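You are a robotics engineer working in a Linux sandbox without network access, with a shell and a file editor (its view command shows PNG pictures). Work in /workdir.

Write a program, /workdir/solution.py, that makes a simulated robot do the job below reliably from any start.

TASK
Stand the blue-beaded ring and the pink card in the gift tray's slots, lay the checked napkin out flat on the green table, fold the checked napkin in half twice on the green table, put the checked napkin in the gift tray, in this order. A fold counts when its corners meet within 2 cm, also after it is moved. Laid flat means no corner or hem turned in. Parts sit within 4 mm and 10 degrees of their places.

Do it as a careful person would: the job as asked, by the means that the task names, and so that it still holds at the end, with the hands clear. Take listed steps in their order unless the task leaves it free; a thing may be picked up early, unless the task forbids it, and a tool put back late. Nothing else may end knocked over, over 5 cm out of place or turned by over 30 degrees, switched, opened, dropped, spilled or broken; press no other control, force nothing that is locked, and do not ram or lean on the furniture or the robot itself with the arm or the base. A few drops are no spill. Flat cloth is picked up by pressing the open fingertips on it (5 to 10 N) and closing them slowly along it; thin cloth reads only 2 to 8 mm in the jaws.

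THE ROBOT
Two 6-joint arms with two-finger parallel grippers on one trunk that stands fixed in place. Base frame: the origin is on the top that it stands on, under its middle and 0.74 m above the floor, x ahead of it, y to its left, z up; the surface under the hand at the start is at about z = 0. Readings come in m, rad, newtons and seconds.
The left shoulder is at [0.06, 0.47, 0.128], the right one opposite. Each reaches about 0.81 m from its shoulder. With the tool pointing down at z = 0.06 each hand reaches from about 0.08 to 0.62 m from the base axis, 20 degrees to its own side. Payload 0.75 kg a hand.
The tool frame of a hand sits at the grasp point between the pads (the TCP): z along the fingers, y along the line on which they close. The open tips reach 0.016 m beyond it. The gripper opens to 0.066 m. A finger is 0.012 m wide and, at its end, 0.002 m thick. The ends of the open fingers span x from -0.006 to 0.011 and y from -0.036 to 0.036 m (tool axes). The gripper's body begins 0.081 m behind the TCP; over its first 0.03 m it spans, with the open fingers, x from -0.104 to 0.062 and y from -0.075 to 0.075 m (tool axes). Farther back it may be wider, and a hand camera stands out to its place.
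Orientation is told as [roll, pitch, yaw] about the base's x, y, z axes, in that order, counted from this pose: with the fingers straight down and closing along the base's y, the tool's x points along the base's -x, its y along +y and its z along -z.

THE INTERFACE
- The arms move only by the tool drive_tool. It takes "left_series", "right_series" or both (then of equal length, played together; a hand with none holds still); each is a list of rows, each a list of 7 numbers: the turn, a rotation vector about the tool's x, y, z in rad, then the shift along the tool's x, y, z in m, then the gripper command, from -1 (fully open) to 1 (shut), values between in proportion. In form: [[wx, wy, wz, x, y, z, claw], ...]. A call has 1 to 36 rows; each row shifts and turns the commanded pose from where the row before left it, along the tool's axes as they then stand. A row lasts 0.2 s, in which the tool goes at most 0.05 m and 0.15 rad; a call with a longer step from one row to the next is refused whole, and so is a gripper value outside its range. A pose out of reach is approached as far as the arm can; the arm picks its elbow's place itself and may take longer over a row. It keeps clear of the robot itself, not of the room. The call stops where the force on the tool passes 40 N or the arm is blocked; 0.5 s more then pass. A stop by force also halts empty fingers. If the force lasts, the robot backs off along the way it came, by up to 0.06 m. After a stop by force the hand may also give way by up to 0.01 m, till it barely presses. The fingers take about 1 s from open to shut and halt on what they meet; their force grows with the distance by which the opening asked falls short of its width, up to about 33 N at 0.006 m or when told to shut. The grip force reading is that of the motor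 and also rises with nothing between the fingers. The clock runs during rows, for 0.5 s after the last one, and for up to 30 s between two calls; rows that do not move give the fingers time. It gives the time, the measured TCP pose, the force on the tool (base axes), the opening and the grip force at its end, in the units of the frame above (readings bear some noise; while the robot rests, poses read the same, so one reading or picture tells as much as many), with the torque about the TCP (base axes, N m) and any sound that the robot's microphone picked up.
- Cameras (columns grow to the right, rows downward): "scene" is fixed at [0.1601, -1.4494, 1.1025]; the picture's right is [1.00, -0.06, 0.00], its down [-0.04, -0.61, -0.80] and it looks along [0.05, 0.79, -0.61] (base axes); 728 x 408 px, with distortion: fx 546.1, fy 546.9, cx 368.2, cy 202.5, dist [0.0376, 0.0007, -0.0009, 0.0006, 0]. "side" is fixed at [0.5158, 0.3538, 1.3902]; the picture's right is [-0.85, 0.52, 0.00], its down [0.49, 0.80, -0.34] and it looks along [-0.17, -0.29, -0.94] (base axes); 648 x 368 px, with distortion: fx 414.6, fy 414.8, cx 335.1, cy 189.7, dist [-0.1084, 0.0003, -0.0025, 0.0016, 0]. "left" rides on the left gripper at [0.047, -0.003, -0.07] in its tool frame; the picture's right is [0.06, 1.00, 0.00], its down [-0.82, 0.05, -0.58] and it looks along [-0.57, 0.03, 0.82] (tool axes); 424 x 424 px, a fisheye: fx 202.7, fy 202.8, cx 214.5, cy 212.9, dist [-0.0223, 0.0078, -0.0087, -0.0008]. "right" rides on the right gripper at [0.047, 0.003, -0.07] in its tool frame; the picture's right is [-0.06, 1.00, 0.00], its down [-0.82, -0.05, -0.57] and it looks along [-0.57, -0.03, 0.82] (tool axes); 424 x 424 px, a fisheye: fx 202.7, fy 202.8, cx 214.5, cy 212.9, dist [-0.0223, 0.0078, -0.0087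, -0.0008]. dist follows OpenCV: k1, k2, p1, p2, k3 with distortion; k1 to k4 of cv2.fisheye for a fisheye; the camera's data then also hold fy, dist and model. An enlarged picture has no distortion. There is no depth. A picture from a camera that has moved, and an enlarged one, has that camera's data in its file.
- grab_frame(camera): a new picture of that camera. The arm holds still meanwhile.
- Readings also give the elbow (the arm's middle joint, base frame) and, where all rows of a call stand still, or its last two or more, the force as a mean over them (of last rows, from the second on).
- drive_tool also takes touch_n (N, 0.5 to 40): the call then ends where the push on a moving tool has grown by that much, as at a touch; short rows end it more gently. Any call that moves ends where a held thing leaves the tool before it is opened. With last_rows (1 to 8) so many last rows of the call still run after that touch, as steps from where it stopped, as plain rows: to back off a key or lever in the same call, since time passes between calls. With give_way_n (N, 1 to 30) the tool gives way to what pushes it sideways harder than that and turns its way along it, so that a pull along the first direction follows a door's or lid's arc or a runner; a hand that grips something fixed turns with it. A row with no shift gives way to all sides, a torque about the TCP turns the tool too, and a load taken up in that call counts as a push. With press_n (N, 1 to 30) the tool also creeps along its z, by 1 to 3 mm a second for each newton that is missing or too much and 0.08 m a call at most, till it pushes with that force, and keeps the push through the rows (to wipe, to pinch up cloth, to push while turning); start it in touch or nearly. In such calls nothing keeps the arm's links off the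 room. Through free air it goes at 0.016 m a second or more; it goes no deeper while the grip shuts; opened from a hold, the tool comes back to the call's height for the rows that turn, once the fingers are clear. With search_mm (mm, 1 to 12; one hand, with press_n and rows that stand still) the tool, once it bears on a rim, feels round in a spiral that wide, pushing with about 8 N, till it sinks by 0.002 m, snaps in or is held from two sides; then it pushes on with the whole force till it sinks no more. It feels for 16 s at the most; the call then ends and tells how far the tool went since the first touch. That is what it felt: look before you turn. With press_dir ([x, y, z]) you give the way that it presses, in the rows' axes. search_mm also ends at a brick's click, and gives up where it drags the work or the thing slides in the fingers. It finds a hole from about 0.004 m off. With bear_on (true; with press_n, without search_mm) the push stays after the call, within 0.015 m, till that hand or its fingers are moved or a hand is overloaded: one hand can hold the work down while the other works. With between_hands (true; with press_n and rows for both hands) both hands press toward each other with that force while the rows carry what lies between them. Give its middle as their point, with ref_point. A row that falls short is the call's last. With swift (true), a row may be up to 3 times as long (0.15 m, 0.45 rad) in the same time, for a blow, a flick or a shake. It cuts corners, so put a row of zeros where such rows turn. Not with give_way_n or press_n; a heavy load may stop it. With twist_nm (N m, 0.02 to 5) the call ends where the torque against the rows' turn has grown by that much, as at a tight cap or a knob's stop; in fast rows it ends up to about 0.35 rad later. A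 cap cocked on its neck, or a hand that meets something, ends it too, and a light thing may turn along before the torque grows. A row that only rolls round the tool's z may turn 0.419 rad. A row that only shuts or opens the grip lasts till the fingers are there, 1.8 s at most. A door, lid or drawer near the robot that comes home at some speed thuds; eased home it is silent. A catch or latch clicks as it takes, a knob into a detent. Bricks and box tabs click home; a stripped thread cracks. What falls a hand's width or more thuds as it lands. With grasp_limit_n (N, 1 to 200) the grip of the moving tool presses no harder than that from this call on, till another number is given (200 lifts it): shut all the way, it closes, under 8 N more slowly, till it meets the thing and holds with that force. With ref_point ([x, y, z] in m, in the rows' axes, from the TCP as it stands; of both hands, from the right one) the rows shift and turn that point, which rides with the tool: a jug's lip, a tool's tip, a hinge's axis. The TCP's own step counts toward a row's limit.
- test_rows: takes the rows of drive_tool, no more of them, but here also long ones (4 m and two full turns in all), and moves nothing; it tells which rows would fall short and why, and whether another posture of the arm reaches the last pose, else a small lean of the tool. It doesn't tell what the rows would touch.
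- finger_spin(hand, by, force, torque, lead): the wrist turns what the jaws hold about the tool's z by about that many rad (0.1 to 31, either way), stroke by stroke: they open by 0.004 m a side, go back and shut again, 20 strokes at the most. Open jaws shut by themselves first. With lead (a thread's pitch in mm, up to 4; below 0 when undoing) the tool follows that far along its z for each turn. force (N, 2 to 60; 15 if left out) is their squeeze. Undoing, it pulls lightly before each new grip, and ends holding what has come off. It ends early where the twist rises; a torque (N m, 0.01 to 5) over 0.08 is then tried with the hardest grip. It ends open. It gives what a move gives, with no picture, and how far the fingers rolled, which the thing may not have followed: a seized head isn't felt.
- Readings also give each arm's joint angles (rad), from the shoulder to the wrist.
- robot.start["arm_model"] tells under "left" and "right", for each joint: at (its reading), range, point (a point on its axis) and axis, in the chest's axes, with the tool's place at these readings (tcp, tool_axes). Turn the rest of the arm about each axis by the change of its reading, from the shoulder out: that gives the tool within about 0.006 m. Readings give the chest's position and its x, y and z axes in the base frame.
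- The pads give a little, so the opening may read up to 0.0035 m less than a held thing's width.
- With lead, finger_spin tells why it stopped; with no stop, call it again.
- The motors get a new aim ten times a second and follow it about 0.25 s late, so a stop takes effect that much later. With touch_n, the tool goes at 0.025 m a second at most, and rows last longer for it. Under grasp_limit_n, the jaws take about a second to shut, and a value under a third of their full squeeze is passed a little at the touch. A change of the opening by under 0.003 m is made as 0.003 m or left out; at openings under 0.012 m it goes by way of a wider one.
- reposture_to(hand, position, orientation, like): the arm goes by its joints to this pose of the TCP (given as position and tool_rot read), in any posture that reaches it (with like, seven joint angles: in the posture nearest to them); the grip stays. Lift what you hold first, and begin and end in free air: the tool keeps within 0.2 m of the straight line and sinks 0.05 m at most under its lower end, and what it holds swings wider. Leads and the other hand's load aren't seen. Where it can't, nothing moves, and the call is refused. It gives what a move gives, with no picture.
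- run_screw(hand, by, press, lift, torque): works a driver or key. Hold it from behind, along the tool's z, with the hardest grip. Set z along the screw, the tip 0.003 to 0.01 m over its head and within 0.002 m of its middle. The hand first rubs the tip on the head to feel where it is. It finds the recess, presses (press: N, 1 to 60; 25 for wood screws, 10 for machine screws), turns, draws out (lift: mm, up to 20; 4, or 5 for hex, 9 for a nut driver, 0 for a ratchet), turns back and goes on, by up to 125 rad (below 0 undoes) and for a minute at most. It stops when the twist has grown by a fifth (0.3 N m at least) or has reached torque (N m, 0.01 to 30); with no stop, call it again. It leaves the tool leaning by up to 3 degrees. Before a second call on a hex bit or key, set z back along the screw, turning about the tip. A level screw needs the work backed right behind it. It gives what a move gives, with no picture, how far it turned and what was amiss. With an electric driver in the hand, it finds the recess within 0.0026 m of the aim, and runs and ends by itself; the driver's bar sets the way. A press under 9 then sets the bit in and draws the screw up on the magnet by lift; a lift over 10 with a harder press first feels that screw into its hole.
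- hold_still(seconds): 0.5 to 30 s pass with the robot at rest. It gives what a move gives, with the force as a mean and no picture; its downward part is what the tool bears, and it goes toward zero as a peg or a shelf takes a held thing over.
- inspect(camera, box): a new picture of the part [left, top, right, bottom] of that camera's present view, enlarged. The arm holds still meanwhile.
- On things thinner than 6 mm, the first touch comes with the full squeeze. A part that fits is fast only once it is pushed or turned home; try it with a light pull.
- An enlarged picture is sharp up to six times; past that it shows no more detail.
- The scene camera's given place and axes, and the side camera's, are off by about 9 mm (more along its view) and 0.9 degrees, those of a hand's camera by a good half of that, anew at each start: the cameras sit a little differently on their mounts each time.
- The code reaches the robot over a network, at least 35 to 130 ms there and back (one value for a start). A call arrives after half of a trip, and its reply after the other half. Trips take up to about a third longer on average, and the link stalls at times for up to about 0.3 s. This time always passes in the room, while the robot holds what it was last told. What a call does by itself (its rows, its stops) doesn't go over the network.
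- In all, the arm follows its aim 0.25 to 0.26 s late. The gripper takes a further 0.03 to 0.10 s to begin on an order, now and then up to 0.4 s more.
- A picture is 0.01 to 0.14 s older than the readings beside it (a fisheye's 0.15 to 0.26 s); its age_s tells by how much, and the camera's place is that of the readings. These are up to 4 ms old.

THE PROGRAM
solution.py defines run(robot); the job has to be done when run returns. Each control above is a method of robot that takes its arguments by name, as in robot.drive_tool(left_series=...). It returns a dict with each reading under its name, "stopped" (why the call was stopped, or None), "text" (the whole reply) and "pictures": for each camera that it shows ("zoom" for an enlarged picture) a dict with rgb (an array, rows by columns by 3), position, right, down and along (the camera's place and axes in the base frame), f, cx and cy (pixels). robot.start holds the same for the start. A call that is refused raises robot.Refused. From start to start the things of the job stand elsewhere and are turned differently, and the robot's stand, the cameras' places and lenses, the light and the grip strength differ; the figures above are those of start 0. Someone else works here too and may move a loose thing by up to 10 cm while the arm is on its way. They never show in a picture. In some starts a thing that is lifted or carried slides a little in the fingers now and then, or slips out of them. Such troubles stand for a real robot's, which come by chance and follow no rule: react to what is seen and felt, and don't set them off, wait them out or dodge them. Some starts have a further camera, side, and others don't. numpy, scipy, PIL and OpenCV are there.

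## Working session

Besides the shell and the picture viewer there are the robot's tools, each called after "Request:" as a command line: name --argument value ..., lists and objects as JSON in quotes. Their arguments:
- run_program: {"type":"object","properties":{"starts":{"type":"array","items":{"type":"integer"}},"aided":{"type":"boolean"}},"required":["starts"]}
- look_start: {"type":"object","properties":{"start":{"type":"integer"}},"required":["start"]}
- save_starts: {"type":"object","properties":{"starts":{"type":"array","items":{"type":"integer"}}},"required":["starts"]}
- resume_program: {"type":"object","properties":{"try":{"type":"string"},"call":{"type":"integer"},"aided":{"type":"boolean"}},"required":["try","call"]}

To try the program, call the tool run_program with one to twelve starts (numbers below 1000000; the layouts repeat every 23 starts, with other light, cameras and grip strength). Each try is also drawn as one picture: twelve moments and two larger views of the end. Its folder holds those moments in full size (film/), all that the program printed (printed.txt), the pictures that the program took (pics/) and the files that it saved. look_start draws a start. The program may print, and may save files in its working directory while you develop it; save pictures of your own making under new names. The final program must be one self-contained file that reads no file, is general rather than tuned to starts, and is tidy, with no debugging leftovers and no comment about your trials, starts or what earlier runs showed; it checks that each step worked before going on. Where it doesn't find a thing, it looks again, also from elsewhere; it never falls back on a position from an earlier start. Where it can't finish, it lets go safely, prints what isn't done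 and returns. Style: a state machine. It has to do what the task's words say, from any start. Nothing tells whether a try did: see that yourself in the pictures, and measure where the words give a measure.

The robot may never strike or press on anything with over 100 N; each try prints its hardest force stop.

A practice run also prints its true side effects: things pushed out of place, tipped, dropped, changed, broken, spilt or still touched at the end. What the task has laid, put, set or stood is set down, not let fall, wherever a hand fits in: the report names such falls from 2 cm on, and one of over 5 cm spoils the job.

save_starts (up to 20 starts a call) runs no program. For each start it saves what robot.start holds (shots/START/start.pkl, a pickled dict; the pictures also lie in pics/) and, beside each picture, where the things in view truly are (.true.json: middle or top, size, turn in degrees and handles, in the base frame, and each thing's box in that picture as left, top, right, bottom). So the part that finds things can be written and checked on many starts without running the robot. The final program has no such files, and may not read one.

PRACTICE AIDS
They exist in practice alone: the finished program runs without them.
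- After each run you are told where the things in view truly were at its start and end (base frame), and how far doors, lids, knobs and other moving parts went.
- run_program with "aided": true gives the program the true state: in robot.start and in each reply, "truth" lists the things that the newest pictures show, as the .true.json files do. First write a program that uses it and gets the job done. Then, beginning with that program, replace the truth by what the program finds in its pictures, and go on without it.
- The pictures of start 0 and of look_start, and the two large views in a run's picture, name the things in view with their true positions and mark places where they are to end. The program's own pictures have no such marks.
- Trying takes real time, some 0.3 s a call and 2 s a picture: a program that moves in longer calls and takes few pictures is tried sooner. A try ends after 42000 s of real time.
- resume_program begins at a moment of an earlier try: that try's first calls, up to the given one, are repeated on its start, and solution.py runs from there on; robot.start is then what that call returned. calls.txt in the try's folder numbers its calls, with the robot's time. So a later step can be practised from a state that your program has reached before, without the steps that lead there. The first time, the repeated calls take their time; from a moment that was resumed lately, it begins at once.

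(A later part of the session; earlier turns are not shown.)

```bash
cd /workdir && for f in runs/07[6-9]*/out.txt runs/090*/out.txt runs/108*/out.txt; do awk -v n=$(echo $f | sed 's/runs.//; s/_start/\//; s/.out.txt//') '/ home /{h=$0} /fit r (ring|card)/{l=$0} /== (card|stand_back)/{if(h!=""&&l!=""){sub(/.*home/,"",h); sub(/\].*/,"]",h); sub(/.*fit r/,"",l); print n,h,l}; h=""}' $f; done | sed 's/  */ /g' | sort -k5,5 | cut -c1-130 | awk '{print}' | grep -v "^$" | sort -t' ' -k1,1 | awk '/ring/{r[++a]=$0} /card/{c[++b]=$0} END{for(i=1;i<=a;i++)print r[i]; for(i=1;i<=b;i++)print c[i]}'; sed -n 16,28p runs/108_start86/out.txt | cut -c1-150
```

```text
077/58 [39.1 0.4 15.6] ring [ 0.8 -0.2 -0.6] [-0.6 -0.6 0.4] q0.89 | ring [ 453 -269 51] y-90 t0
077/59 [41.8 -0.5 15. ] ring [ 0.1 -1.1 0.7] [-0.9 0.8 0.1] q0.68 | ring [ 452 -270 51] y-90 t0
077/60 [40.5 -1.7 11.8] ring [ 2.5 -0.8 -2.2] [0.2 0.6 0.1] q0.77 | ring [ 451 -272 51] y90 t0
077/61 [40.1 0.2 15.6] ring [1.3 0.4 0.1] [ 0.1 -0.6 0.2] q0.84 | ring [ 453 -270 51] y90 t0
077/62 [41.2 -0.9 13.7] ring [ 1. -2.4 0.4] [-0.4 -0.5 -0.7] q0.88 | ring [ 452 -270 51] y-91 t0
077/63 [39.8 0.4 14.9] ring [ 1.5 -0.6 -0.6] [-0.8 -0.5 -0. ] q0.89 | ring [ 453 -270 51] y-91 t0
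077/65 [38.7 0.7 14.5] ring [0.9 0.4 0.2] [-0.4 -1.7 -0.2] q0.83 | ring [ 453 -269 51] y90 t0
077/66 [40.1 -3.3 13.5] ring [-0.7 -3.6 1. ] [-1.4 0.7 0.2] q0.84 | ring [ 450 -272 51] y-90 t0
077/67 [40.6 -0.7 14. ] ring [ 2. -1.5 -1.1] [-0.3 -0.4 0.1] q0.88 | ring [ 451 -270 51] y90 t0
077/68 [40.2 -2.2 12.6] ring [ 1.4 -1.5 -1. ] [ 0.1 -0.2 0.1] q0.77 | ring [ 450 -272 51] y-90 t0
077/69 [39.5 0.4 15.8] ring [ 1.6 -1.3 1.4] [-1.1 -1.5 0.2] q0.84 | ring [ 453 -319 51] y90 t0
090/70 [40. 0.5 15.2] ring [ 2.3 -0.7 -0.8] [-0.6 -0.3 -0.3] q0.84 | ring [ 452 -272 51] y-90 t0
090/71 [39.8 0.1 14.6] ring [0. 0.1 0.1] [ 0.5 0.1 -0.1] q0.88 | ring [ 452 -270 51] y-90 t0
090/72 [39.4 1.1 15.3] ring [ 1.1 -0.2 -2.2] [-0.5 -0. 0.4] q0.87 | ring [ 452 -270 51] y90 t0
090/73 [39.3 0.5 13.8] ring [0.6 1. 1.4] [-0.6 -0.6 -0.4] q0.87 | ring [ 454 -320 51] y-90 t0
090/74 [41. -0.8 13.1] ring [ 0.5 -1.8 0.6] [-1.5 1. -0.3] q0.80 | ring [ 451 -272 51] y-90 t0
090/75 [39.3 -0.2 16. ] ring [ 0.5 -2.3 0.3] [-0.7 -0.4 -0.6] q0.88 | ring [ 452 -270 51] y-91 t0
090/76 [39.1 1. 13.9] ring [ 0.1 0.9 -0.1] [ 0.2 -0.6 -0.2] q0.87 | ring [ 453 -269 51] y90 t0
090/77 [39.1 0.7 14.8] ring [ 0.8 0.3 -1.5] [-0.4 -0.7 0. ] q0.89 | ring [ 453 -270 51] y90 t0
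090/78 [39.9 -1.4 13.3] ring [ 0. -1. -0.8] [-0.3 0. 0.4] q0.67 | ring [ 452 -271 51] y-90 t0
090/79 [39.2 0.1 13. ] ring [ 0.3 1.4 -1.9] [-0.1 -0.4 0.1] q0.84 | ring [ 453 -270 51] y-90 t0
090/80 [40. -0.6 13.4] ring [ 0.2 -0.9 0.5] [-0.9 0.5 0.2] q0.79 | ring [ 452 -271 51] y-90 t0
090/81 [39.3 1.1 13.8] ring [ 0.2 0.3 -0.9] [-0.8 -0.6 -0. ] q0.87 | ring [ 454 -269 51] y-90 t0
108/85 [40.2 -0.3 15.3] ring [ 1. -0.5 -0.3] [-0.5 -0.4 -0.2] q0.89 | ring [ 452 -270 51] y-90 t0
108/86 [39.9 1.4 18.9] ring [-2. -0.8 5. ] [-0. 7.5 -0.1] q0.84 | ring [ 452 -272 56] y-90 t10
108/87 [40.4 -0.3 13.2] ring [ 1. -0.2 -0.6] [-0.4 -0.4 -0.1] q0.87 | ring [ 453 -320 51] y-90 t0
108/88 [38.3 0.6 15.4] ring [-1.7 1. 0.2] [-0.6 0.4 -0.1] q0.84 | ring [ 454 -269 51] y-90 t0
108/89 [39.9 0. 14.1] ring [ 0.1 -0.8 0.5] [-0.8 -0.2 0.2] q0.80 | ring [ 452 -270 51] y90 t0
108/90 [40.8 -0. 15. ] ring [ 1.6 0.7 -1.1] [ 0.8 -0.6 0.2] q0.79 | ring [ 452 -270 51] y-90 t0
077/58 [36.7 -1.2 14.9] card [3.2 0.6 7.2] [ 1.6 -11.6 -0.2] q0.95 | card [ 453 -393 51] y90 t12
077/58 [38.3 -0.6 12.6] card [14.4 0.5 9.9] [ 0.6 -13.7 -0.5] q0.98 | card [ 452 -382 52] y90 t14
077/58 [38.3 0.2 13.4] card [1.7 2.4 0.1] [ 2.3 -0.3 0.5] q0.98 | card [ 452 -389 43] y90 t0
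077/59 [36.4 0.4 12.5] card [-5. 1.5 8.3] [ 0.1 11.9 0.5] q0.95 | card [ 451 -389 51] y-90 t13
077/59 [39.1 0.4 13.7] card [0.3 4. 0.7] [ 1.4 -0.1 -0. ] q0.98 | card [ 450 -390 43] y-90 t0
077/60 [37. 0. 13.7] card [1.3 2. 7.3] [ 1.3 -11.7 -1. ] q0.95 | card [ 451 -395 51] y90 t13
077/60 [37.6 0.6 11.7] card [2.6 2.2 7.6] [ 1.2 -11.9 -1.2] q0.95 | card [ 451 -393 51] y89 t13
077/60 [38.3 0.3 12.6] card [1.9 1.6 7.3] [ 1.6 -11.8 -1.3] q0.95 | card [ 452 -394 51] y89 t13
077/60 [38.6 1.1 13.7] card [4.6 1.4 7.4] [ 2. -12.3 -1.1] q0.95 | card [ 452 -392 51] y89 t13
077/60 [40.1 1. 13.2] card [0.9 1.6 7. ] [ 1.4 -11.5 -0.4] q0.91 | card [ 451 -395 51] y90 t12
077/61 [38.5 0.6 -5.6] card [0.3 1.7 0.4] [ 3.4 -0.1 0.4] q1.00 | card [ 454 -390 43] y90 t0
077/62 [37.4 -0.6 13.9] card [-1.2 1.8 8. ] [-2.1 11.1 -0.1] q0.93 | card [ 450 -386 50] y-91 t12
077/62 [38. -0.5 12.9] card [-4.6 3.1 8.4] [-2.8 11.4 0.6] q0.91 | card [ 447 -390 51] y-91 t13
077/62 [38.1 -0.4 9.4] card [-4.7 4. 8.2] [-2.6 10.5 1.4] q0.93 | card [ 446 -390 51] y-91 t13
077/62 [39. -1.2 13.6] card [-3.9 3.5 8.3] [-1. 10.6 1.4] q0.93 | card [ 447 -389 51] y-91 t12
077/62 [39.9 -0.2 14.8] card [2.3 1.3 8.5] [ 0.8 -11.5 -0.3] q0.93 | card [ 452 -394 50] y-90 t12
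077/63 [36.8 0.6 11.7] card [-4.5 0.6 7.6] [ 1.7 11.7 0. ] q0.95 | card [ 452 -389 51] y-91 t12
077/63 [38.5 0.8 11.2] card [-4.4 1.3 6.8] [ 2. 11.8 1. ] q0.95 | card [ 451 -389 51] y-90 t12
077/63 [38.6 -0.3 12.9] card [-3.8 1.5 7.4] [ 1.8 11.6 0.8] q0.95 | card [ 452 -389 51] y-90 t12
077/63 [39. 0.5 7.7] card [-2.3 1.1 7.7] [ 1.9 11.7 0.7] q0.95 | card [ 452 -387 51] y-90 t12
077/63 [39.9 0.5 10.5] card [4.8 0.3 8. ] [ 1.9 -11.9 -0.1] q0.93 | card [ 453 -392 51] y-90 t12
077/65 [37.7 2. 8.6] card [-3.8 1.6 7.8] [-1.9 11.9 -0.3] q0.93 | card [ 450 -388 51] y-91 t13
077/65 [38.2 0.6 5.5] card [-4. 0.2 7.8] [ 1.9 12.1 0.3] q0.98 | card [ 453 -388 51] y-90 t12
077/65 [38.7 1.5 14. ] card [-2.8 1.2 7.6] [-0.2 11.7 0. ] q0.95 | card [ 451 -388 51] y-91 t12
077/65 [39. 0.9 14.1] card [-3. 2.1 7.5] [ 0.3 10.9 0.7] q0.95 | card [ 449 -389 51] y-91 t12
077/65 [39.2 -0.1 15.7] card [-3.5 0.6 7.6] [ 1.8 11.7 0.2] q0.98 | card [ 452 -388 51] y-90 t12
077/66 [36.9 2.2 12.4] card [ 1.1 -0. 8.8] [ 2. -11.7 0.4] q0.95 | card [ 454 -395 51] y-89 t12
077/66 [37.7 1. 13.5] card [ 2.3 -0.1 8.7] [ 2.5 -12. 0.1] q0.98 | card [ 455 -394 51] y-90 t12
077/66 [38. -1.3 11.5] card [-5.1 1.3 8.9] [ 4.3 11.2 1.2] q0.98 | card [ 454 -389 51] y-89 t13
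077/66 [39.3 -1.2 14.2] card [1. 1.6 8.7] [ 3.7 -11.4 -1.6] q0.95 | card [ 452 -394 51] y-91 t13
077/66 [39.7 -0.9 16.3] card [1.6 0.4 8.9] [ 4.8 -11.6 -1. ] q0.98 | card [ 455 -394 51] y-91 t13
077/67 [38.7 -0. -3.7] card [0.1 2.8 0.2] [ 2.2 -0. 0.5] q1.00 | card [ 452 -390 43] y90 t0
077/68 [36.6 0.1 11.5] card [-6.1 2.2 8. ] [ 1.2 11.6 0.9] q0.95 | card [ 451 -391 51] y90 t12
077/68 [37.5 0.1 10.8] card [0.4 2.9 7.5] [ 0. -11. -0.9] q0.93 | card [ 449 -395 51] y90 t12
077/68 [37.8 -0.4 13.1] card [-0.3 3.3 7.4] [ 0.1 -11. -1.4] q0.91 | card [ 448 -396 51] y90 t12
077/68 [38. -0.1 11.8] card [0.5 3. 7.8] [ 0.2 -11.1 -1.1] q0.91 | card [ 449 -395 51] y90 t12
077/68 [39. 0.8 11.8] card [1.7 2.5 8.1] [ -1.1 -11.6 -0.6] q0.89 | card [ 449 -394 51] y90 t12
077/69 [38.3 0.8 11.5] card [-3.3 1.4 9.6] [ 1. 11.7 0.7] q0.95 | card [ 452 -438 51] y-90 t12
077/69 [40.3 1.1 12.4] card [1. 1.8 1.8] [ 3. -0.4 0.5] q0.89 | card [ 453 -440 43] y-90 t3
090/70 [39.2 0.6 12.5] card [-0.8 2.6 0.6] [2.4 0.1 0.1] q0.95 | card [ 452 -392 43] y90 t0
090/71 [40.1 0. 13. ] card [1.1 2. 0.4] [3. 0. 0.5] q0.98 | card [ 453 -389 43] y90 t0
090/71 in its slot card [-0.1 -0.1 -0.9] [ 0. -0. 0.] q1.00 | card [259 -8 38] y-135 t0
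090/72 [40. 0.2 12.3] card [ 1.3 2. -1.3] [ 2.4 -0.2 0.6] q0.98 | card [ 453 -389 43] y-90 t0
090/73 [39.1 1. 12.6] card [0.8 3.1 1.3] [ 1.2 -0.2 0.7] q0.95 | card [ 453 -441 43] y90 t2
090/74 [39.7 -0. 12.6] card [-1. 3.3 0.2] [ 2.3 -0.1 0.2] q0.98 | card [ 451 -392 43] y90 t0
090/75 [40.7 0.2 12.8] card [-0.2 2.7 0.1] [ 2.7 -0.2 0.5] q1.00 | card [ 453 -391 43] y90 t0
090/76 [40.4 0.3 12.3] card [1.1 1.4 0.1] [3. 0. 0.7] q0.98 | card [ 453 -390 43] y90 t0
090/77 [39.2 1.1 12.1] card [ 0.3 2.2 -0.5] [-0.4 -0.1 0.4] q0.95 | card [ 452 -390 43] y90 t4
090/78 [39.3 0.6 13.7] card [ 1. 3.6 -0. ] [ 2.4 -0. 0.3] q0.95 | card [ 452 -389 43] y-90 t0
090/79 [38.5 0.2 12.9] card [ 0.5 3. -0. ] [ 2.3 -0. 0.7] q1.00 | card [ 452 -390 43] y90 t0
090/80 [40. 0.1 12.9] card [-0.2 2.7 -0.2] [ 2.3 -0. 0. ] q0.95 | card [ 450 -391 43] y90 t0
090/81 [40. 0.5 12.8] card [ 0.5 1.3 -0.3] [3.3 0.1 0.2] q1.00 | card [ 454 -390 43] y-90 t0
108/86 [40.6 0.6 13.3] card [1.9 2.8 0.2] [ 2.7 -0.1 0.2] q1.00 | card [ 452 -389 43] y-90 t0
108/87 [39. 0.7 12.8] card [ 0.5 2.5 -0.3] [ 2. -0.3 0.2] q0.98 | card [ 450 -440 43] y90 t0
108/88 [40.5 -0.2 12.7] card [1.9 1.8 1. ] [ 2.9 -0. 0.2] q0.98 | card [ 454 -389 43] y-90 t0
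108/89 [39.3 -0.1 13.2] card [0.2 2.3 0.6] [3. 0.1 0.5] q0.98 | card [ 453 -391 43] y90 t0
 46 fit r ring [-0.   0.7 -0.3] [-0.   0.  -0.1] q0.88 | ring [255  -8  38] y-45 t0
 47 at [-0.  -0.3 -0.8] [-0.1 -0.1  0.1]
 48 gripped 0.0512 lean 4
 49 fit r ring [-0.7 -0.3  0.5] [ 0.4  0.4 -0.1] q0.82 | ring [255  -8  38] y-45 t0
 51 fit r ring [-1.1 -0.3 -1.5] [-0.3  1.3 -0.1] q0.85 | ring [ 453 -240   82] y-90 t1
 52 fit r slot [-0.4 -0.   0.5] [ 0. -0. -0.] q0.45 | ring [ 453 -240   82] y-90 t1
 56 hover [16.6 -0.8 31.8] [-0.   6.8 -0. ] [ 8.  3. -1.] | ring [ 452 -252   75] y-90 t7
 58 slid [39.5  0.2 21.8] [-0.   7.1 -0.1] [ 9.  5. -2.] | ring [ 453 -275   65] y-90 t7
 62 home [39.9  1.4 18.9] [ 0.6 -0.  -0.3] [-6. -4.  4.] | ring [ 453 -269   62] y-91 t2
 64 fit r ring [ 4.8  2.7 -0.5] [ 0.9 -9.7  0.4] q0.78 | ring [ 452 -272   56] y-90 t10
 64 centre 0.0022
 68 fit r ring [-2.  -0.8  5. ] [-0.   7.5 -0.1] q0.84 | ring [ 452 -272   56] y-90 t10
[real 340] 68 t104 == card
```

```bash
cd /workdir && sed -n '/65 t102 == card/,/86 t142/p' runs/108_start85/out.txt | cut -c1-170; echo; sed -n '/44 t73/,/130 t226/p' runs/108_start90/out.txt | cut -c1-170; sed -n '/26 t34/,/56 t99/p' runs/108_start87/out.txt | cut -c1-150; sed -n '/66 t107/,/132 t232/p' runs/108_start89/out.txt | cut -c1-150; sed -n 1,207p src/b_arm.py | grep -n "def solve" -A32
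```

```text
[real 334] 65 t102 == card
 68 fit l full stand [-1.4  5.5  2. ] [ 0.   0.  -3.3] q0.59 | full stand [181 416  13] y-123 t0
 70 fit l full stand [ 2.   4.4 -0.2] [ 0.  -0.   0.3] q0.68 | full stand [181 416  13] y-123 t0
card: no way through [[0.18, 0.43, 0.01]]
   at plan:140<follow:148<nudge_stand:387<card:124
[real 385] 72 t120 == card
 79 fit l card [-0.3 -3.1  2.1] [-0.   0.   1.7] q0.57 | card [180 417  38] y-123 t2
 82 fit l full stand [-0.2  0.6  2.2] [ 0.   0.  -0.1] q0.60 | full stand [181 416  13] y-123 t0
 84 fit l full stand [ 2.1  4.5 -1. ] [ 0.  -0.   0.3] q0.68 | full stand [181 416  13] y-123 t0
card: no way through [[0.18, 0.43, 0.01]]
   at plan:140<follow:148<nudge_stand:387<card:124
[real 455] 86 t142 == card

[real 244] 44 t73 == ring
 46 fit r ring [0. 0. 0.] [0. 0. 0.] q0.00 | ring [179 -18  18] y-19 t67
ring: the ring is not where it was
   at take:248<slot_in:487<ring:103
[real 258] 46 t78 == ring
 50 any ring [165.5 -49.2  -0.9] [ 14.4  90.8 139.2] 0.61 | ring [179 -18  18] y-19 t67
 53 fit r fallen ring [1.3 5.  4.3] [ 2.1 -1.  -1.4] q0.92 | fallen ring [179 -18  18] y-19 t67
 55 fit r fallen ring [ 1.9 -1.5 -3. ] [-1.5 -0.4  0.3] q0.68 | fallen ring [179 -18  18] y-19 t67
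 57 fit r fallen ring [-0.7  0.2  0.3] [-0.   0.1 -0.2] q0.79 | fallen ring [179 -18  18] y-19 t67
 58 at [-0.3 -0.2 -2.3] [ 0.3  0.1 -0. ]
 59 gripped 0.016 lean 36
 60 fit r fallen ring [0.6 0.6 0.6] [0.9 0.4 1.1] q0.85 | fallen ring [178 -17  19] y-18 t68
 62 fit r fallen ring [ 1.6 -1.5 -0.4] [ 0.2 -0.3  0.6] q0.63 | fallen ring [265 -16  49] y-1 t1
 65 down [258.9 -10.3  -0.2] [  -0.6   -0.6 -179.9]
[real 362] 67 t111 == ring
 69 fit r ring [-3.7  3.1 -0.6] [-0.  -0.  -0.7] q0.86 | ring [265 -17  38] y-1 t0
 71 fit r ring [-0.1 -0.1 -0.3] [-0.  -0.  -0.2] q0.83 | ring [265 -17  38] y-1 t0
 72 at [ 0.2 -0.1  0.2] [0.1 0.  0.4]
 73 gripped 0.0509 lean 4
 74 fit r ring [-0.5  0.2  0.3] [-0.7  0.5  0.2] q0.72 | ring [265 -17  38] y-1 t1
 76 fit r ring [-0.5  0.7  0.3] [ 0.3 -0.1  0.1] q0.77 | ring [ 449 -241   84] y-90 t0
 77 fit r slot [-1.1 -0.3  0.4] [-0.  0. -0.] q0.77 | ring [ 449 -241   84] y-90 t0
 81 hover [14.9  0.2 33.9] [ 0.2  7.1 -0.2] [ 8.  4. -0.] | ring [ 453 -250   78] y-90 t7
 83 slid [40.1  0.1 19.6] [ 0.4  7.1 -0.1] [ 7.  5. -1.] | ring [ 452 -275   64] y-90 t8
 87 home [40.8 -0.  15. ] [ 0.2 -0.2 -0.3] [-1. -2.  2.] | ring [ 452 -270   54] y-91 t1
 89 fit r ring [ 0.4 -0.1 -3.4] [-0.3  0.3  0.2] q0.73 | ring [ 453 -270   51] y-90 t0
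 89 centre -0.0002
 91 fit r ring [ 1.6  0.7 -1.1] [ 0.8 -0.6  0.2] q0.79 | ring [ 452 -270   51] y-90 t0
[real 470] 91 t145 == card
 98 fit l card [ 1.4 -2.8  1.6] [ 0.   0.  -2.2] q0.59 | card [200 405  38] y-114 t2
 101 fit l full stand [-0.3  0.4  1.7] [ 0.   0.  -0.1] q0.59 | full stand [201 405  13] y-114 t0
 103 fit l full stand [ 1.2  5.6 -0.5] [ 0.  -0.  -0.3] q0.65 | full stand [201 405  13] y-114 t0
 111 fit l full stand [-0.2 -2.2  1.1] [-0.  -0.  -1.6] q0.60 | full stand [216 447  13] y-113 t0
[real 591] 111 t186 == card
 113 fit l full stand [-2.8  2.1 -0.1] [ 0.   0.  -0.2] q0.97 | full stand [216 447  13] y-113 t0
 115 fit l full stand [-0.3  0.5  0.2] [0.  0.  0.1] q0.91 | full stand [216 447  13] y-113 t0
card: no way through [[0.22, 0.48, 0.02]]
   at plan:140<follow:148<take:250<bring:325<card:123
[real 629] 117 t200 == card
 124 fit l card [-2.9  0.   0.8] [-0.  -0.  -1.7] q0.60 | card [218 446  38] y-113 t4
 126 fit l full stand [-1.9  1.8 -0.3] [ 0.   0.  -0.1] q0.97 | full stand [216 447  13] y-113 t0
 128 fit l full stand [-0.3  0.4  0.2] [0. 0. 0.] q0.94 | full stand [216 447  13] y-113 t0
card: no way through [[0.22, 0.47, 0.01]]
   at plan:140<follow:148<take:250<bring:325<card:123
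[real 701] 130 t226 == card
[real 136] 26 t34 == ring
 28 fit l ring [-4.1  0.2  1.3] [ 0.  -0.   0.4] q0.73 | ring [115 335  38] y-174 t0
 30 fit l ring [-0.1 -0.2 -0. ] [-0.  -0.   0.3] q0.71 | ring [115 335  38] y-174 t0
ring: no way through [[0.11, 0.34, 0.05]]
   at plan:140<follow:148<take:250<bring:325<<genexpr>:105<ring:105
[real 194] 32 t58 == ring
 39 fit l ring [1.1 0.1 4.9] [-1.1  0.5  2.5] q0.66 | ring [115 335  38] y-174 t0
 41 fit l ring [-1.2  0.2  0.8] [-0.   0.  -1.7] q0.76 | ring [115 335  38] y-174 t0
 43 fit l ring [-0.2 -0.1  0.5] [-0.   0.  -0.1] q0.73 | ring [115 335  38] y-174 t0
 44 at [ 0.3 -0.2 -0.6] [0.  0.2 0.1]
 45 gripped 0.0553 lean 43
 46 fit l ring [-0.5 -0.  -0. ] [0.7 0.5 0.3] q0.70 | ring [115 334  38] y-174 t1
 48 fit l ring [ 1.4 -2.   0.4] [-0.5  0.2  2. ] q0.68 | ring [257 -59  52] y-88 t0
 51 down [263.6 -55.2  -0.6] [ 0.1  0.  92.2]
 53 fit l ring [-0.7 -0.4  0. ] [-0.5  0.6  0.1] q0.71 | ring [259 -57  38] y-88 t0
 53 centre -0.0015
[real 317] 56 t99 == ring
[real 356] 66 t107 == card
 69 fit l full stand [ 0.1 -0.1  4.9] [ 0.   0.  -0.9] q0.13 | full stand [186 387  13] y-125 t0
 71 fit l full stand [-0.7  6.8  1.6] [-0.  -0.  -0.3] q0.85 | full stand [186 387  13] y-125 t0
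 79 fit l full stand [-2.   3.4  4.5] [-0.  -0.  -2.1] q0.50 | full stand [210 425  13] y-123 t0
[real 440] 79 t138 == card
 82 fit l full stand [0.2 0.7 4.3] [-0.  -0.   0.1] q0.54 | full stand [210 425  13] y-123 t0
 84 fit l full stand [ 1.1 -6.3  0.9] [ 0.  -0.  -0.4] q0.84 | full stand [210 425  13] y-123 t0
 92 fit l full stand [-0.2  2.   5.2] [-0.  -0.  -0.2] q0.57 | full stand [228 466  13] y-116 t0
[real 511] 92 t161 == card
 94 fit l full stand [ 2.  -2.7  2.4] [ 0.   0.  -0.8] q1.00 | full stand [228 466  13] y-116 t0
 96 fit l full stand [ 0.5 -1.6 -0.5] [0.  0.  0.1] q0.94 | full stand [228 466  13] y-116 t0
 97 at [0.2 1.2 0.5] [-0.3 -0.   0.2]
 98 gripped 0.03 lean 13
 99 fit l full stand [ 0.3 -1.6 -1.7] [-0.   0.  -0.2] q0.71 | full stand [227 466  13] y-116 t0
 101 fit l full stand [ 0.2  0.1 -2.7] [ 0.2 -3.5  0.1] q0.78 | full stand [257  -8  22] y-90 t5
 103 down [257.6 -10.1  -1.6] [ 0.3  0.2 89.9]
[real 601] 105 t189 == card
 107 fit r card [3.6 0.4 0.6] [ 0. -0. -0.] q1.00 | card [256  -7  38] y-90 t0
 109 fit r card [-0.3 -0.2  0.2] [ 0.  -0.  -0.1] q1.00 | card [256  -7  38] y-90 t0
 110 at [-0.  -0.7  0.6] [ 0.1 -0.2 -0. ]
 111 gripped 0.0004 lean 5
 112 fit r card [-0.3  0.3 -1.1] [ 0.  -0.   0.1] q1.00 | card [256  -7  38] y-90 t0
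 114 fit r slot [-0.6 -0.1 -0.3] [-0.  0.  0.] q1.00 | card [ 453 -391   75] y90 t1
 119 sounded [0.  0.  7.8] [0. 0. 0.] [ 3. -1. 27.] | card [ 444 -389   61] y90 t0
 123 hover [16.5  0.6 33.3] [ 0.1  6.9 -0.1] [-2.  0.  2.] | card [ 452 -409   68] y90 t7
 125 slid [38.9  0.6 20.1] [-0.1  6.8 -0.1] [-6. -3.  1.] | card [ 452 -387   54] y90 t7
 130 home [39.3 -0.1 13.2] [-0.1 -0.5  0.2] [-1.  2.  6.] | card [ 453 -391   43] y90 t0
[real 758] 132 t232 == check_card
145:    def solve(self, pose, seed=None):
146-        """The joint readings at which the tool truly has this pose, or None if it can't."""
147-        e = self.errors
148-        untilt = rot([-e[9], -e[10], 0.0])
149-        ideal = Pose(self.shoulder + untilt @ (pose.p - self.shoulder - e[6:9]), untilt @ pose.R)
150-        q, miss = self.invert(ideal, self.posture_for(ideal) if seed is None else seed + e[:6])
151-        q -= e[:6]
152-        if seed is None:
153-            q[5] = wrap(q[5])
154-        return q if miss < 1e-4 and self.margin(q) > 0 else None
155-
156-    def upright(self, tip, yaw, least=0.0):
157-        """The pose at a point that leans outward no more than the arm needs to reach it."""
158-        upper, fore, hand = norm(np.diff([self.shoulder, self.points[2], self.points[4], self.tool.p], axis=0))
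159-        out, leans = tip - self.shoulder, np.arange(least, 1.75, 0.02)
160-        far, high = norm(out[:2]) - hand * np.sin(leans), out[2] + hand * np.cos(leans)
161-        span = np.hypot(far, high)
162-        dip = np.arccos(np.clip((span ** 2 + fore ** 2 - upper ** 2) / (2 * span * fore), -1, 1))
163-        bend = np.pi / 2 - leans + np.arctan2(high, far) - dip
164-        strain = np.maximum(span - upper - fore + 0.036, 0) * 30 + np.maximum(bend - self.limits[4, 1] + 0.2, 0)
165-        return Pose(np.asarray(tip, float), attitude(yaw, leans[np.argmin(strain + 0.3 * leans)], bearing(out)))
166-
167-    def margin(self, q):
168-        """How far a posture is from the joints' ends, a straight elbow, a straight wrist and the arm's base."""
169-        ends = min((q - self.limits[:, 0]).min(), (self.limits[:, 1] - q).min()) - 0.05
170-        p, R = self.chain(q)[0]
171-        base = drum_distance(self.shoulder, self.DRUM, p + self.ENVELOPE[:, :3] @ R.T) - self.ENVELOPE[:, 3]
172-        return min(ends, q[2] - 0.4, q[4] - 0.2, 20 * (base.min() - self.berth))
173-
174-    def lead(self, q):
175-        """By how much the joints' command has to lead them against sag and friction, and to push."""
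176-        (p, _), points, axes = self.chain(q)
177-        reach = norm((points[4] - self.shoulder)[:2])
```

```bash
cd /workdir; wc -l src/*.py; cat src/i_job.py
```

```text
   137 src/a_head.py
   207 src/b_arm.py
   127 src/c_picture.py
   166 src/d_calib.py
   265 src/e_body.py
   261 src/f_map.py
   308 src/f_things.py
   664 src/g_cloth.py
   531 src/h_parts.py
   352 src/i_job.py
  3018 total
from h_parts import *

# ---------------------------------------------------------------------------- the job

BENCH_SIDE = np.array([0.19, 0.26, 0.0])        # round here the things are looked for first

# A state may be entered so often, a search in vain counting thrice. After a trouble in it, the job goes on in
# its fallback state.
State = namedtuple("State", "visits fallback")
STATES = {"survey": State(3, "survey"),
          "ring": State(14, "ring"),
          "card": State(10, "card"),
          "check_card": State(5, "check_card"),
          "stand_back": State(5, "stand_back"),
          "clear_table": State(4, "clear_table"),
          "inspect_napkin": State(120, "inspect_napkin"),
          "flatten": State(36, "inspect_napkin"),
          "first_fold": State(12, "inspect_napkin"),
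          "place_napkin": State(30, "inspect_napkin"),
          "to_edge": State(16, "inspect_napkin"),
          "second_fold": State(30, "second_fold"),
          "stow_napkin": State(10, "inspect_napkin"),
          "block_back": State(5, "block_back")}
STEPS = ["stand the ring in its slot", "stand the card in its slot", "lay the napkin out flat",
         "fold the napkin twice", "put the napkin in the tray"]


class Job:
    """The job as a state machine. Each state is a method that does a step and returns the next state."""

    def __init__(self, robot):
        self.body = Body(robot)
        self.room, self.left, self.right = self.body.room, self.body.left, self.body.right
        self.visits = Counter()
        self.done = 0               # of the STEPS
        self.unsure = set()         # things to look for anew before they are handled
        self.tray = None            # its x, y and yaw
        self.napkin = BENCH         # where it was last seen or laid
        self.top = None             # its last view
        self.corners = None         # of its outline, when that is neat
        self.folds = 0              # begun since it last lay flat
        self.facing = X             # the way that its open edge faces, or else its last fold
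        self.used = []              # places of the last pinches
        self.stalls = 0             # lays in a row that found it less than half open
        self.setbacks = 0           # troubles since it was last spread or folded

    def run(self, state="survey"):
        while state and self.visits[state] < STATES[state].visits:
            self.visits[state] += 1
            LOG('state', state)
            try:
                state = getattr(self, state)()
            except (Trouble, self.body.robot.Refused) as trouble:
                print(f"{state}: {trouble}")
                LOG('trouble', trouble)
                self.visits[state] += 2 * isinstance(trouble, Unseen)
                self.setbacks += 1
                self.recover(trouble)
                state = STATES[state].fallback
        self.finish()

    # ------------------------------------------------------------------------ states

    def survey(self):
        """Calibrate the arms and their cameras on the table and the tray, and find the things."""
        body, room = self.body, self.room
        for arm in body.arms:
            body.synchronise(arm)
        pictures = survey(body, 0.02 * (self.visits["survey"] - 1))
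        tray = guess_tray(pictures)
        if tray is None:
            raise Trouble("the tray is not in view")
        table, tray, miss = calibrate(body.arms, pictures, tray)
        LOG('calibrated', table, tray, miss)
        if miss > 0.6:
            raise Trouble("the pictures don't agree")
        room.table = table
        self.note_tray(tray)
        body.greens = {arm: np.median([p.green for p in pictures if p.arm is arm], axis=0) for arm in body.arms}
        pictures = [picture for picture in pictures if picture.arm is self.left]
        for name in ("ring", "full stand", "block"):
            frame = spot(room, name, pictures, BENCH_SIDE, 0.5)
            if frame is None:
                find(body, name, BENCH_SIDE)
            else:
                note_place(room, name, frame)
        room.boxes.pop("napkin", None)
        heap = TopView(pictures, room, 0.02)
        centre, size, degrees = cv2.minAreaRect(heap.outline[:, :2].astype(np.float32))
        self.napkin = heap.middle
        room.boxes["napkin"] = Box(at_height(centre, 0), np.radians(degrees), size, 0.08)
        return "ring"

    def ring(self):
        """One move of the ring: onto its foot, to the right hand, or into its slot."""
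        body, slot = self.body, self.slot("ring")
        frame, places = self.locate("ring"), hand_over_places(self.room, "ring")
        if has_fallen(frame):
            arms = sorted(body.arms, key=lambda arm: norm(frame.p - arm.shoulder))
            if not any(bring(body, arm, "fallen ring", places) for arm in arms):
                raise Trouble("the fallen ring is out of reach")
            return "ring"
        slot = None if self.is_far(frame) else slot_in(body, self.right, "ring", slot)
        if slot is None:
            if not any(bring(body, self.left, name, places) for name in ("ring", "cornered ring")):
                raise Trouble("the ring is out of reach")
            return "ring"
        seen = measure(body, self.right, "ring", shifted(slot, SLOT_FLOOR * Z), LOOSE)
        if seen is None:
            raise Trouble("the ring is not in its slot")
        note_place(self.room, "ring", seen)
        if not is_seated(seen, slot):
            return "ring"
        self.done = 1
        return "card"

    def card(self):
        """One move of the card: in its stand to the right hand, or from there into its slot."""
        body, slot = self.body, self.slot("card")
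        far = self.right.cargo is None and self.is_far(self.locate("card"))
        if not far and slot_in(body, self.right, "card", slot):
            return "check_card"
        if not bring(body, self.left, "full stand", hand_over_places(self.room, "stand")):
            nudge_stand(body, self.left)
        return "card"

    def check_card(self):
        slot = self.slot("card")
        seen = card_in_slot(self.body, self.right, slot)
        if seen is None:
            raise Unseen("the card is not in its slot")
        if not is_seated(seen, slot):
            retake_card(self.body, self.right, seen)
            return "card"
        self.done = 2
        return "stand_back"

    def stand_back(self):
        return "clear_table" if self.put_back("stand") else "stand_back"

    def clear_table(self):
        """Move the ring's block aside if the napkin would sweep over it."""
        self.unsure.add("block")
        frame = self.locate("block")
        if box_distance(WORK, rectangle(frame.p, bearing(frame.R[:, 0]), BLOCK.size, 0.0)).min() < 0.005:
            if not any(bring(self.body, arm, "block", places_aside(self.room, frame)) for arm in self.body.arms):
                raise Trouble("the block is out of reach")
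            return "clear_table"
        del self.room.boxes["napkin"]
        return "inspect_napkin"

    def inspect_napkin(self):
        """See how the napkin lies, and go on from there. Unless it lies neatly, it is spread anew."""
        top = self.top = see_napkin(self.body, self.napkin, LAYER * (1 + 1.25 * self.folds))
        self.napkin, quad = top.middle, top.quad()
        folds = folds_of(quad)
        LOG('napkin', top, folds)
        if self.folds == 2 and lies_in(top, quad, self.room.boxes["bed"]):
            self.done = 5 if flap_is_home(top, quad.corners, self.closed(), FLAP_MISS + 0.003) else 2
            return "block_back" if self.done == 5 else "flatten"
        if (folds is None or folds > self.folds or self.setbacks > 3 or box_distance(WORK, top.middle) > 0.03 * folds
                or (folds == 0 and top.flaw() > FLAW)
                or (folds == 2 and not flap_is_home(top, quad.corners, self.closed(), FLAP_MISS))):
            self.done = 2
            return "flatten"
        if (folds, self.folds) == (1, 2):
            self.facing = np.cross(Z, self.facing)
        self.done, self.folds, self.corners = 3 + folds // 2, folds, quad.corners
        if folds == 0:
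            return "first_fold"
        near, far = top.across(self.facing)
        self.facing, (centre, facing) = unit(near - far), self.station()
        if max(norm(((near + far) / 2 - centre)[:2]) / 0.045, norm(self.facing - facing) / 0.25) > (0.4 if self.setbacks == 2 else 1):
            return "place_napkin"
        return "to_edge" if folds == 1 else "stow_napkin"

    def flatten(self):
        """Spread the napkin by the likeliest hem; if it is heaped or folded, or shows no hem, trail it out by a corner."""
        body, top, used, closed = self.body, self.top, self.used, self.closed()
        self.stalls = (self.stalls + 1) * (top.area < 0.6 * SIDE ** 2)
        hems = [] if self.folds or self.stalls > 3 or self.visits["flatten"] == 1 else top.hems()
        hems = [hem._replace(merit=hem.merit - 0.3 * sum(staleness(grip.p, used) for grip in hem.grips)) for hem in hems]
        for hem in sorted(hems, key=lambda hem: -hem.merit)[:10]:
            lay = hem.merit > 0.45 and plan_spread(body, hem, top.middle)
            if lay:
                LOG('hem', hem)
                self.used = used[-4:] + [grip.p for grip in hem.grips]
                spread(body, lay, hem)
                self.used, self.napkin, self.setbacks = [arm.pose.p for arm in body.arms], BENCH, 0
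                return "inspect_napkin"
        poses, path = plan_trail(body, top, used, closed)
        LOG('trail', poses)
        self.used = used[-4:] + [pose.p for pose in poses.values()]
        pinch(body, poses)
        self.napkin, self.folds = BENCH, 0
        body.follow(path, step=0.033, free=False, skip=["bed"])
        release(body, list(poses))
        self.used, self.stalls, self.setbacks = [], 0, 0
        return "inspect_napkin"

    def first_fold(self):
        fold_first(self.body, self.corners)
        self.folds, self.facing, self.napkin, self.setbacks = 1, X, BENCH, 0
        return "inspect_napkin"

    def place_napkin(self):
        """Slide the folded napkin round to where it is handy for its next step."""
        centre, facing = self.station()
        turn = wrap(bearing(facing) - bearing(self.facing))
        self.slide_napkin([(centre, turn / np.ceil(abs(turn) / 1.65))])
        return "inspect_napkin"

    def to_edge(self):
        """Slide the halved napkin on, till one end hangs over the table's near edge."""
        *passes, last = [(centre, wrap(angle - np.pi / 2 - bearing(self.facing))) for centre, angle in lane(self.room)]
        self.slide_napkin([stop for stop in passes if stop[0][0] < self.corners[:, 0].mean() - 0.06] + [last])
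        return "second_fold"

    def second_fold(self):
        top = TopView(overview(self.body, self.napkin + 0.07 * X), self.room, 2 * LAYER) if self.setbacks < 4 else None
        top and LOG('napkin', top, 'edge')  # dev
        corners = top and half_at_edge(top, self.napkin, np.cross(Z, self.facing))
        if corners is None:
            return "inspect_napkin"
        self.corners, self.facing = corners, unit(corners[0] - corners[3])
        if abs(overhang(self.room, corners)[1] - OVERHANG) > 0.009:
            return "to_edge"
        fold_second(self.body, corners)
        self.folds, self.facing, self.setbacks = 2, np.cross(self.facing, Z), 0
        self.napkin = corners.mean(0) - SIDE / 4 * self.facing
        return "inspect_napkin"

    def stow_napkin(self):
        self.note_tray(find_tray(self.body, self.tray))
        bed = self.room.boxes["bed"]
        stow(self.body, self.corners, self.facing, bed)
        self.napkin = bed.centre
        return "inspect_napkin"

    def block_back(self):
        return None if self.put_back("block") else "block_back"

    # ------------------------------------------------------------------------ helpers of the states

    def note_tray(self, tray):
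        self.tray = tray
        self.room.boxes.update({name: in_tray(tray, box) for name, box in TRAY_PARTS.items()})

    def slot(self, name):
        if "tray" in self.unsure:
            self.note_tray(find_tray(self.body, self.tray))
            self.unsure.remove("tray")
        return frame_of(in_tray(self.tray, SLOTTED[name]))

    def locate(self, name):
        """A thing's frame; after a trouble it is looked for anew."""
        place = ITEMS[name].place
        if place in self.unsure:
            find(self.body, name, self.room.frames[place].p)
            self.unsure.remove(place)
        return self.room.frames[place]

    def is_far(self, frame):
        """Whether a thing is better brought nearer than taken by the right hand where it stands."""
        return norm((frame.p - self.right.shoulder)[:2]) > 0.6

    def is_home(self, name):
        home = self.room.homes.get(name)
        off = home and compose(inverse(home), self.room.frames[name])
        return home is None or (norm(off.p) < 0.043 and off.R[0, 0] > 0.94)

    def put_back(self, name):
        """Stand a block where it was first grasped, or as near as a hand gets; tells whether it is seen there."""
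        if not self.is_home(name):
            self.locate(name)
            goals = places_near(self.room.homes[name])
            arm = next((arm for arm in self.body.arms if bring(self.body, arm, name, goals)), None)
            seen = arm and measure(self.body, arm, name, self.room.frames[name])
            if not seen:
                raise Trouble(f"the {name} is not back in its place")
            note_place(self.room, name, seen)
        return self.is_home(name)

    def closed(self):
        """The way from the folded napkin's loose corners to its folds."""
        return (0 * X, -self.facing, self.facing - np.cross(Z, self.facing))[self.folds]

    def station(self):
        """Where the folded napkin is to lie for its next step, and the way that it is to face."""
        bed = self.room.boxes["bed"]
        toward = heading(bed.yaw - np.pi / 2)
        centre, angle = lane(self.room)[0]
        return (centre, heading(angle - np.pi / 2)) if self.folds == 1 else (bed.centre - 0.36 * toward, toward)

    def slide_napkin(self, stops):
        """Slide the folded napkin through places of its middle, each with a turn; a half takes both hands."""
        middle, along = self.corners.mean(0), np.cross(Z, self.facing)
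        if self.folds == 1:
            along *= np.sign(along @ (Y + X))
            grips = {arm: Grip(middle + 0.105 * arm.side * along, bearing(along)) for arm in self.body.arms}
        else:
            grips = {self.right: Grip(middle, bearing(along))}
        slide(self.body, grips, stops, TOUCH + 0.003 * self.folds)
        self.napkin, self.facing = stops[-1][0], rot(stops[-1][1] * Z) @ self.facing

    def attempt(self, action, *arguments):
        """Do something that may fail without further harm; tells whether it worked."""
        try:
            action(*arguments)
            return True
        except (Trouble, self.body.robot.Refused) as trouble:
            LOG('trouble', trouble)
            print(f"while letting go: {trouble}")
            return False

    def recover(self, trouble, keep_card=True):
        """Set down what the hands hold, and raise them. A card is kept, as it can't be picked off the table."""
        body = self.body
        self.unsure |= {"ring", "stand", "block"} | ({"tray"} if "slot" in str(trouble) else set())
        for arm in body.arms:
            if not isinstance(trouble, (Stopped, NoWay)):
                arm.push = np.zeros(3)
            if arm.cargo and (isinstance(trouble, Lost) or arm.gap < arm.cargo.grasp.width - 0.006):
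                name, arm.cargo, frame = arm.cargo.name, None, compose(arm.pose, arm.cargo.held)
                if name != "card":
                    note_place(self.room, name, level(frame, 0.0))
            if arm.cargo and not (keep_card and arm.cargo.name == "card"):
                self.attempt(carry, body, arm, hand_over_places(self.room, arm.cargo.name))
                self.attempt(put_down, body, arm)
        holders = [arm for arm in body.arms if holds_cloth(arm)]
        for arm in body.arms:
            if arm.cargo is None and arm not in holders and arm.pose.p[2] < 0.1:
                self.attempt(body.grip, {arm: max(arm.width, DEEP_BITE)})
                self.attempt(withdraw, body, [arm])
        if holders:
            self.napkin = at_height(holders[0].pose.p, 0)
            self.attempt(lower_cloth, body, holders)
            self.attempt(release, body, holders)

    def finish(self):
        """Let go, put back what was moved aside, clear the hands and tell what is not done."""
        if self.done < len(STEPS):
            self.recover(Trouble("giving up"), keep_card=False)
            for name in ("stand", "block") if self.done > 1 else ():
                self.attempt(self.put_back, name)
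        self.attempt(self.body.travel, {arm: arm.parked for arm in self.body.arms})
        left = STEPS[self.done:] + [f"put the {name} back" for name in ("stand", "block") if not self.is_home(name)]
        print("Not done: " + "; ".join(left) + "." if left else "All done.")


def run(robot):
    Job(robot).run()
```

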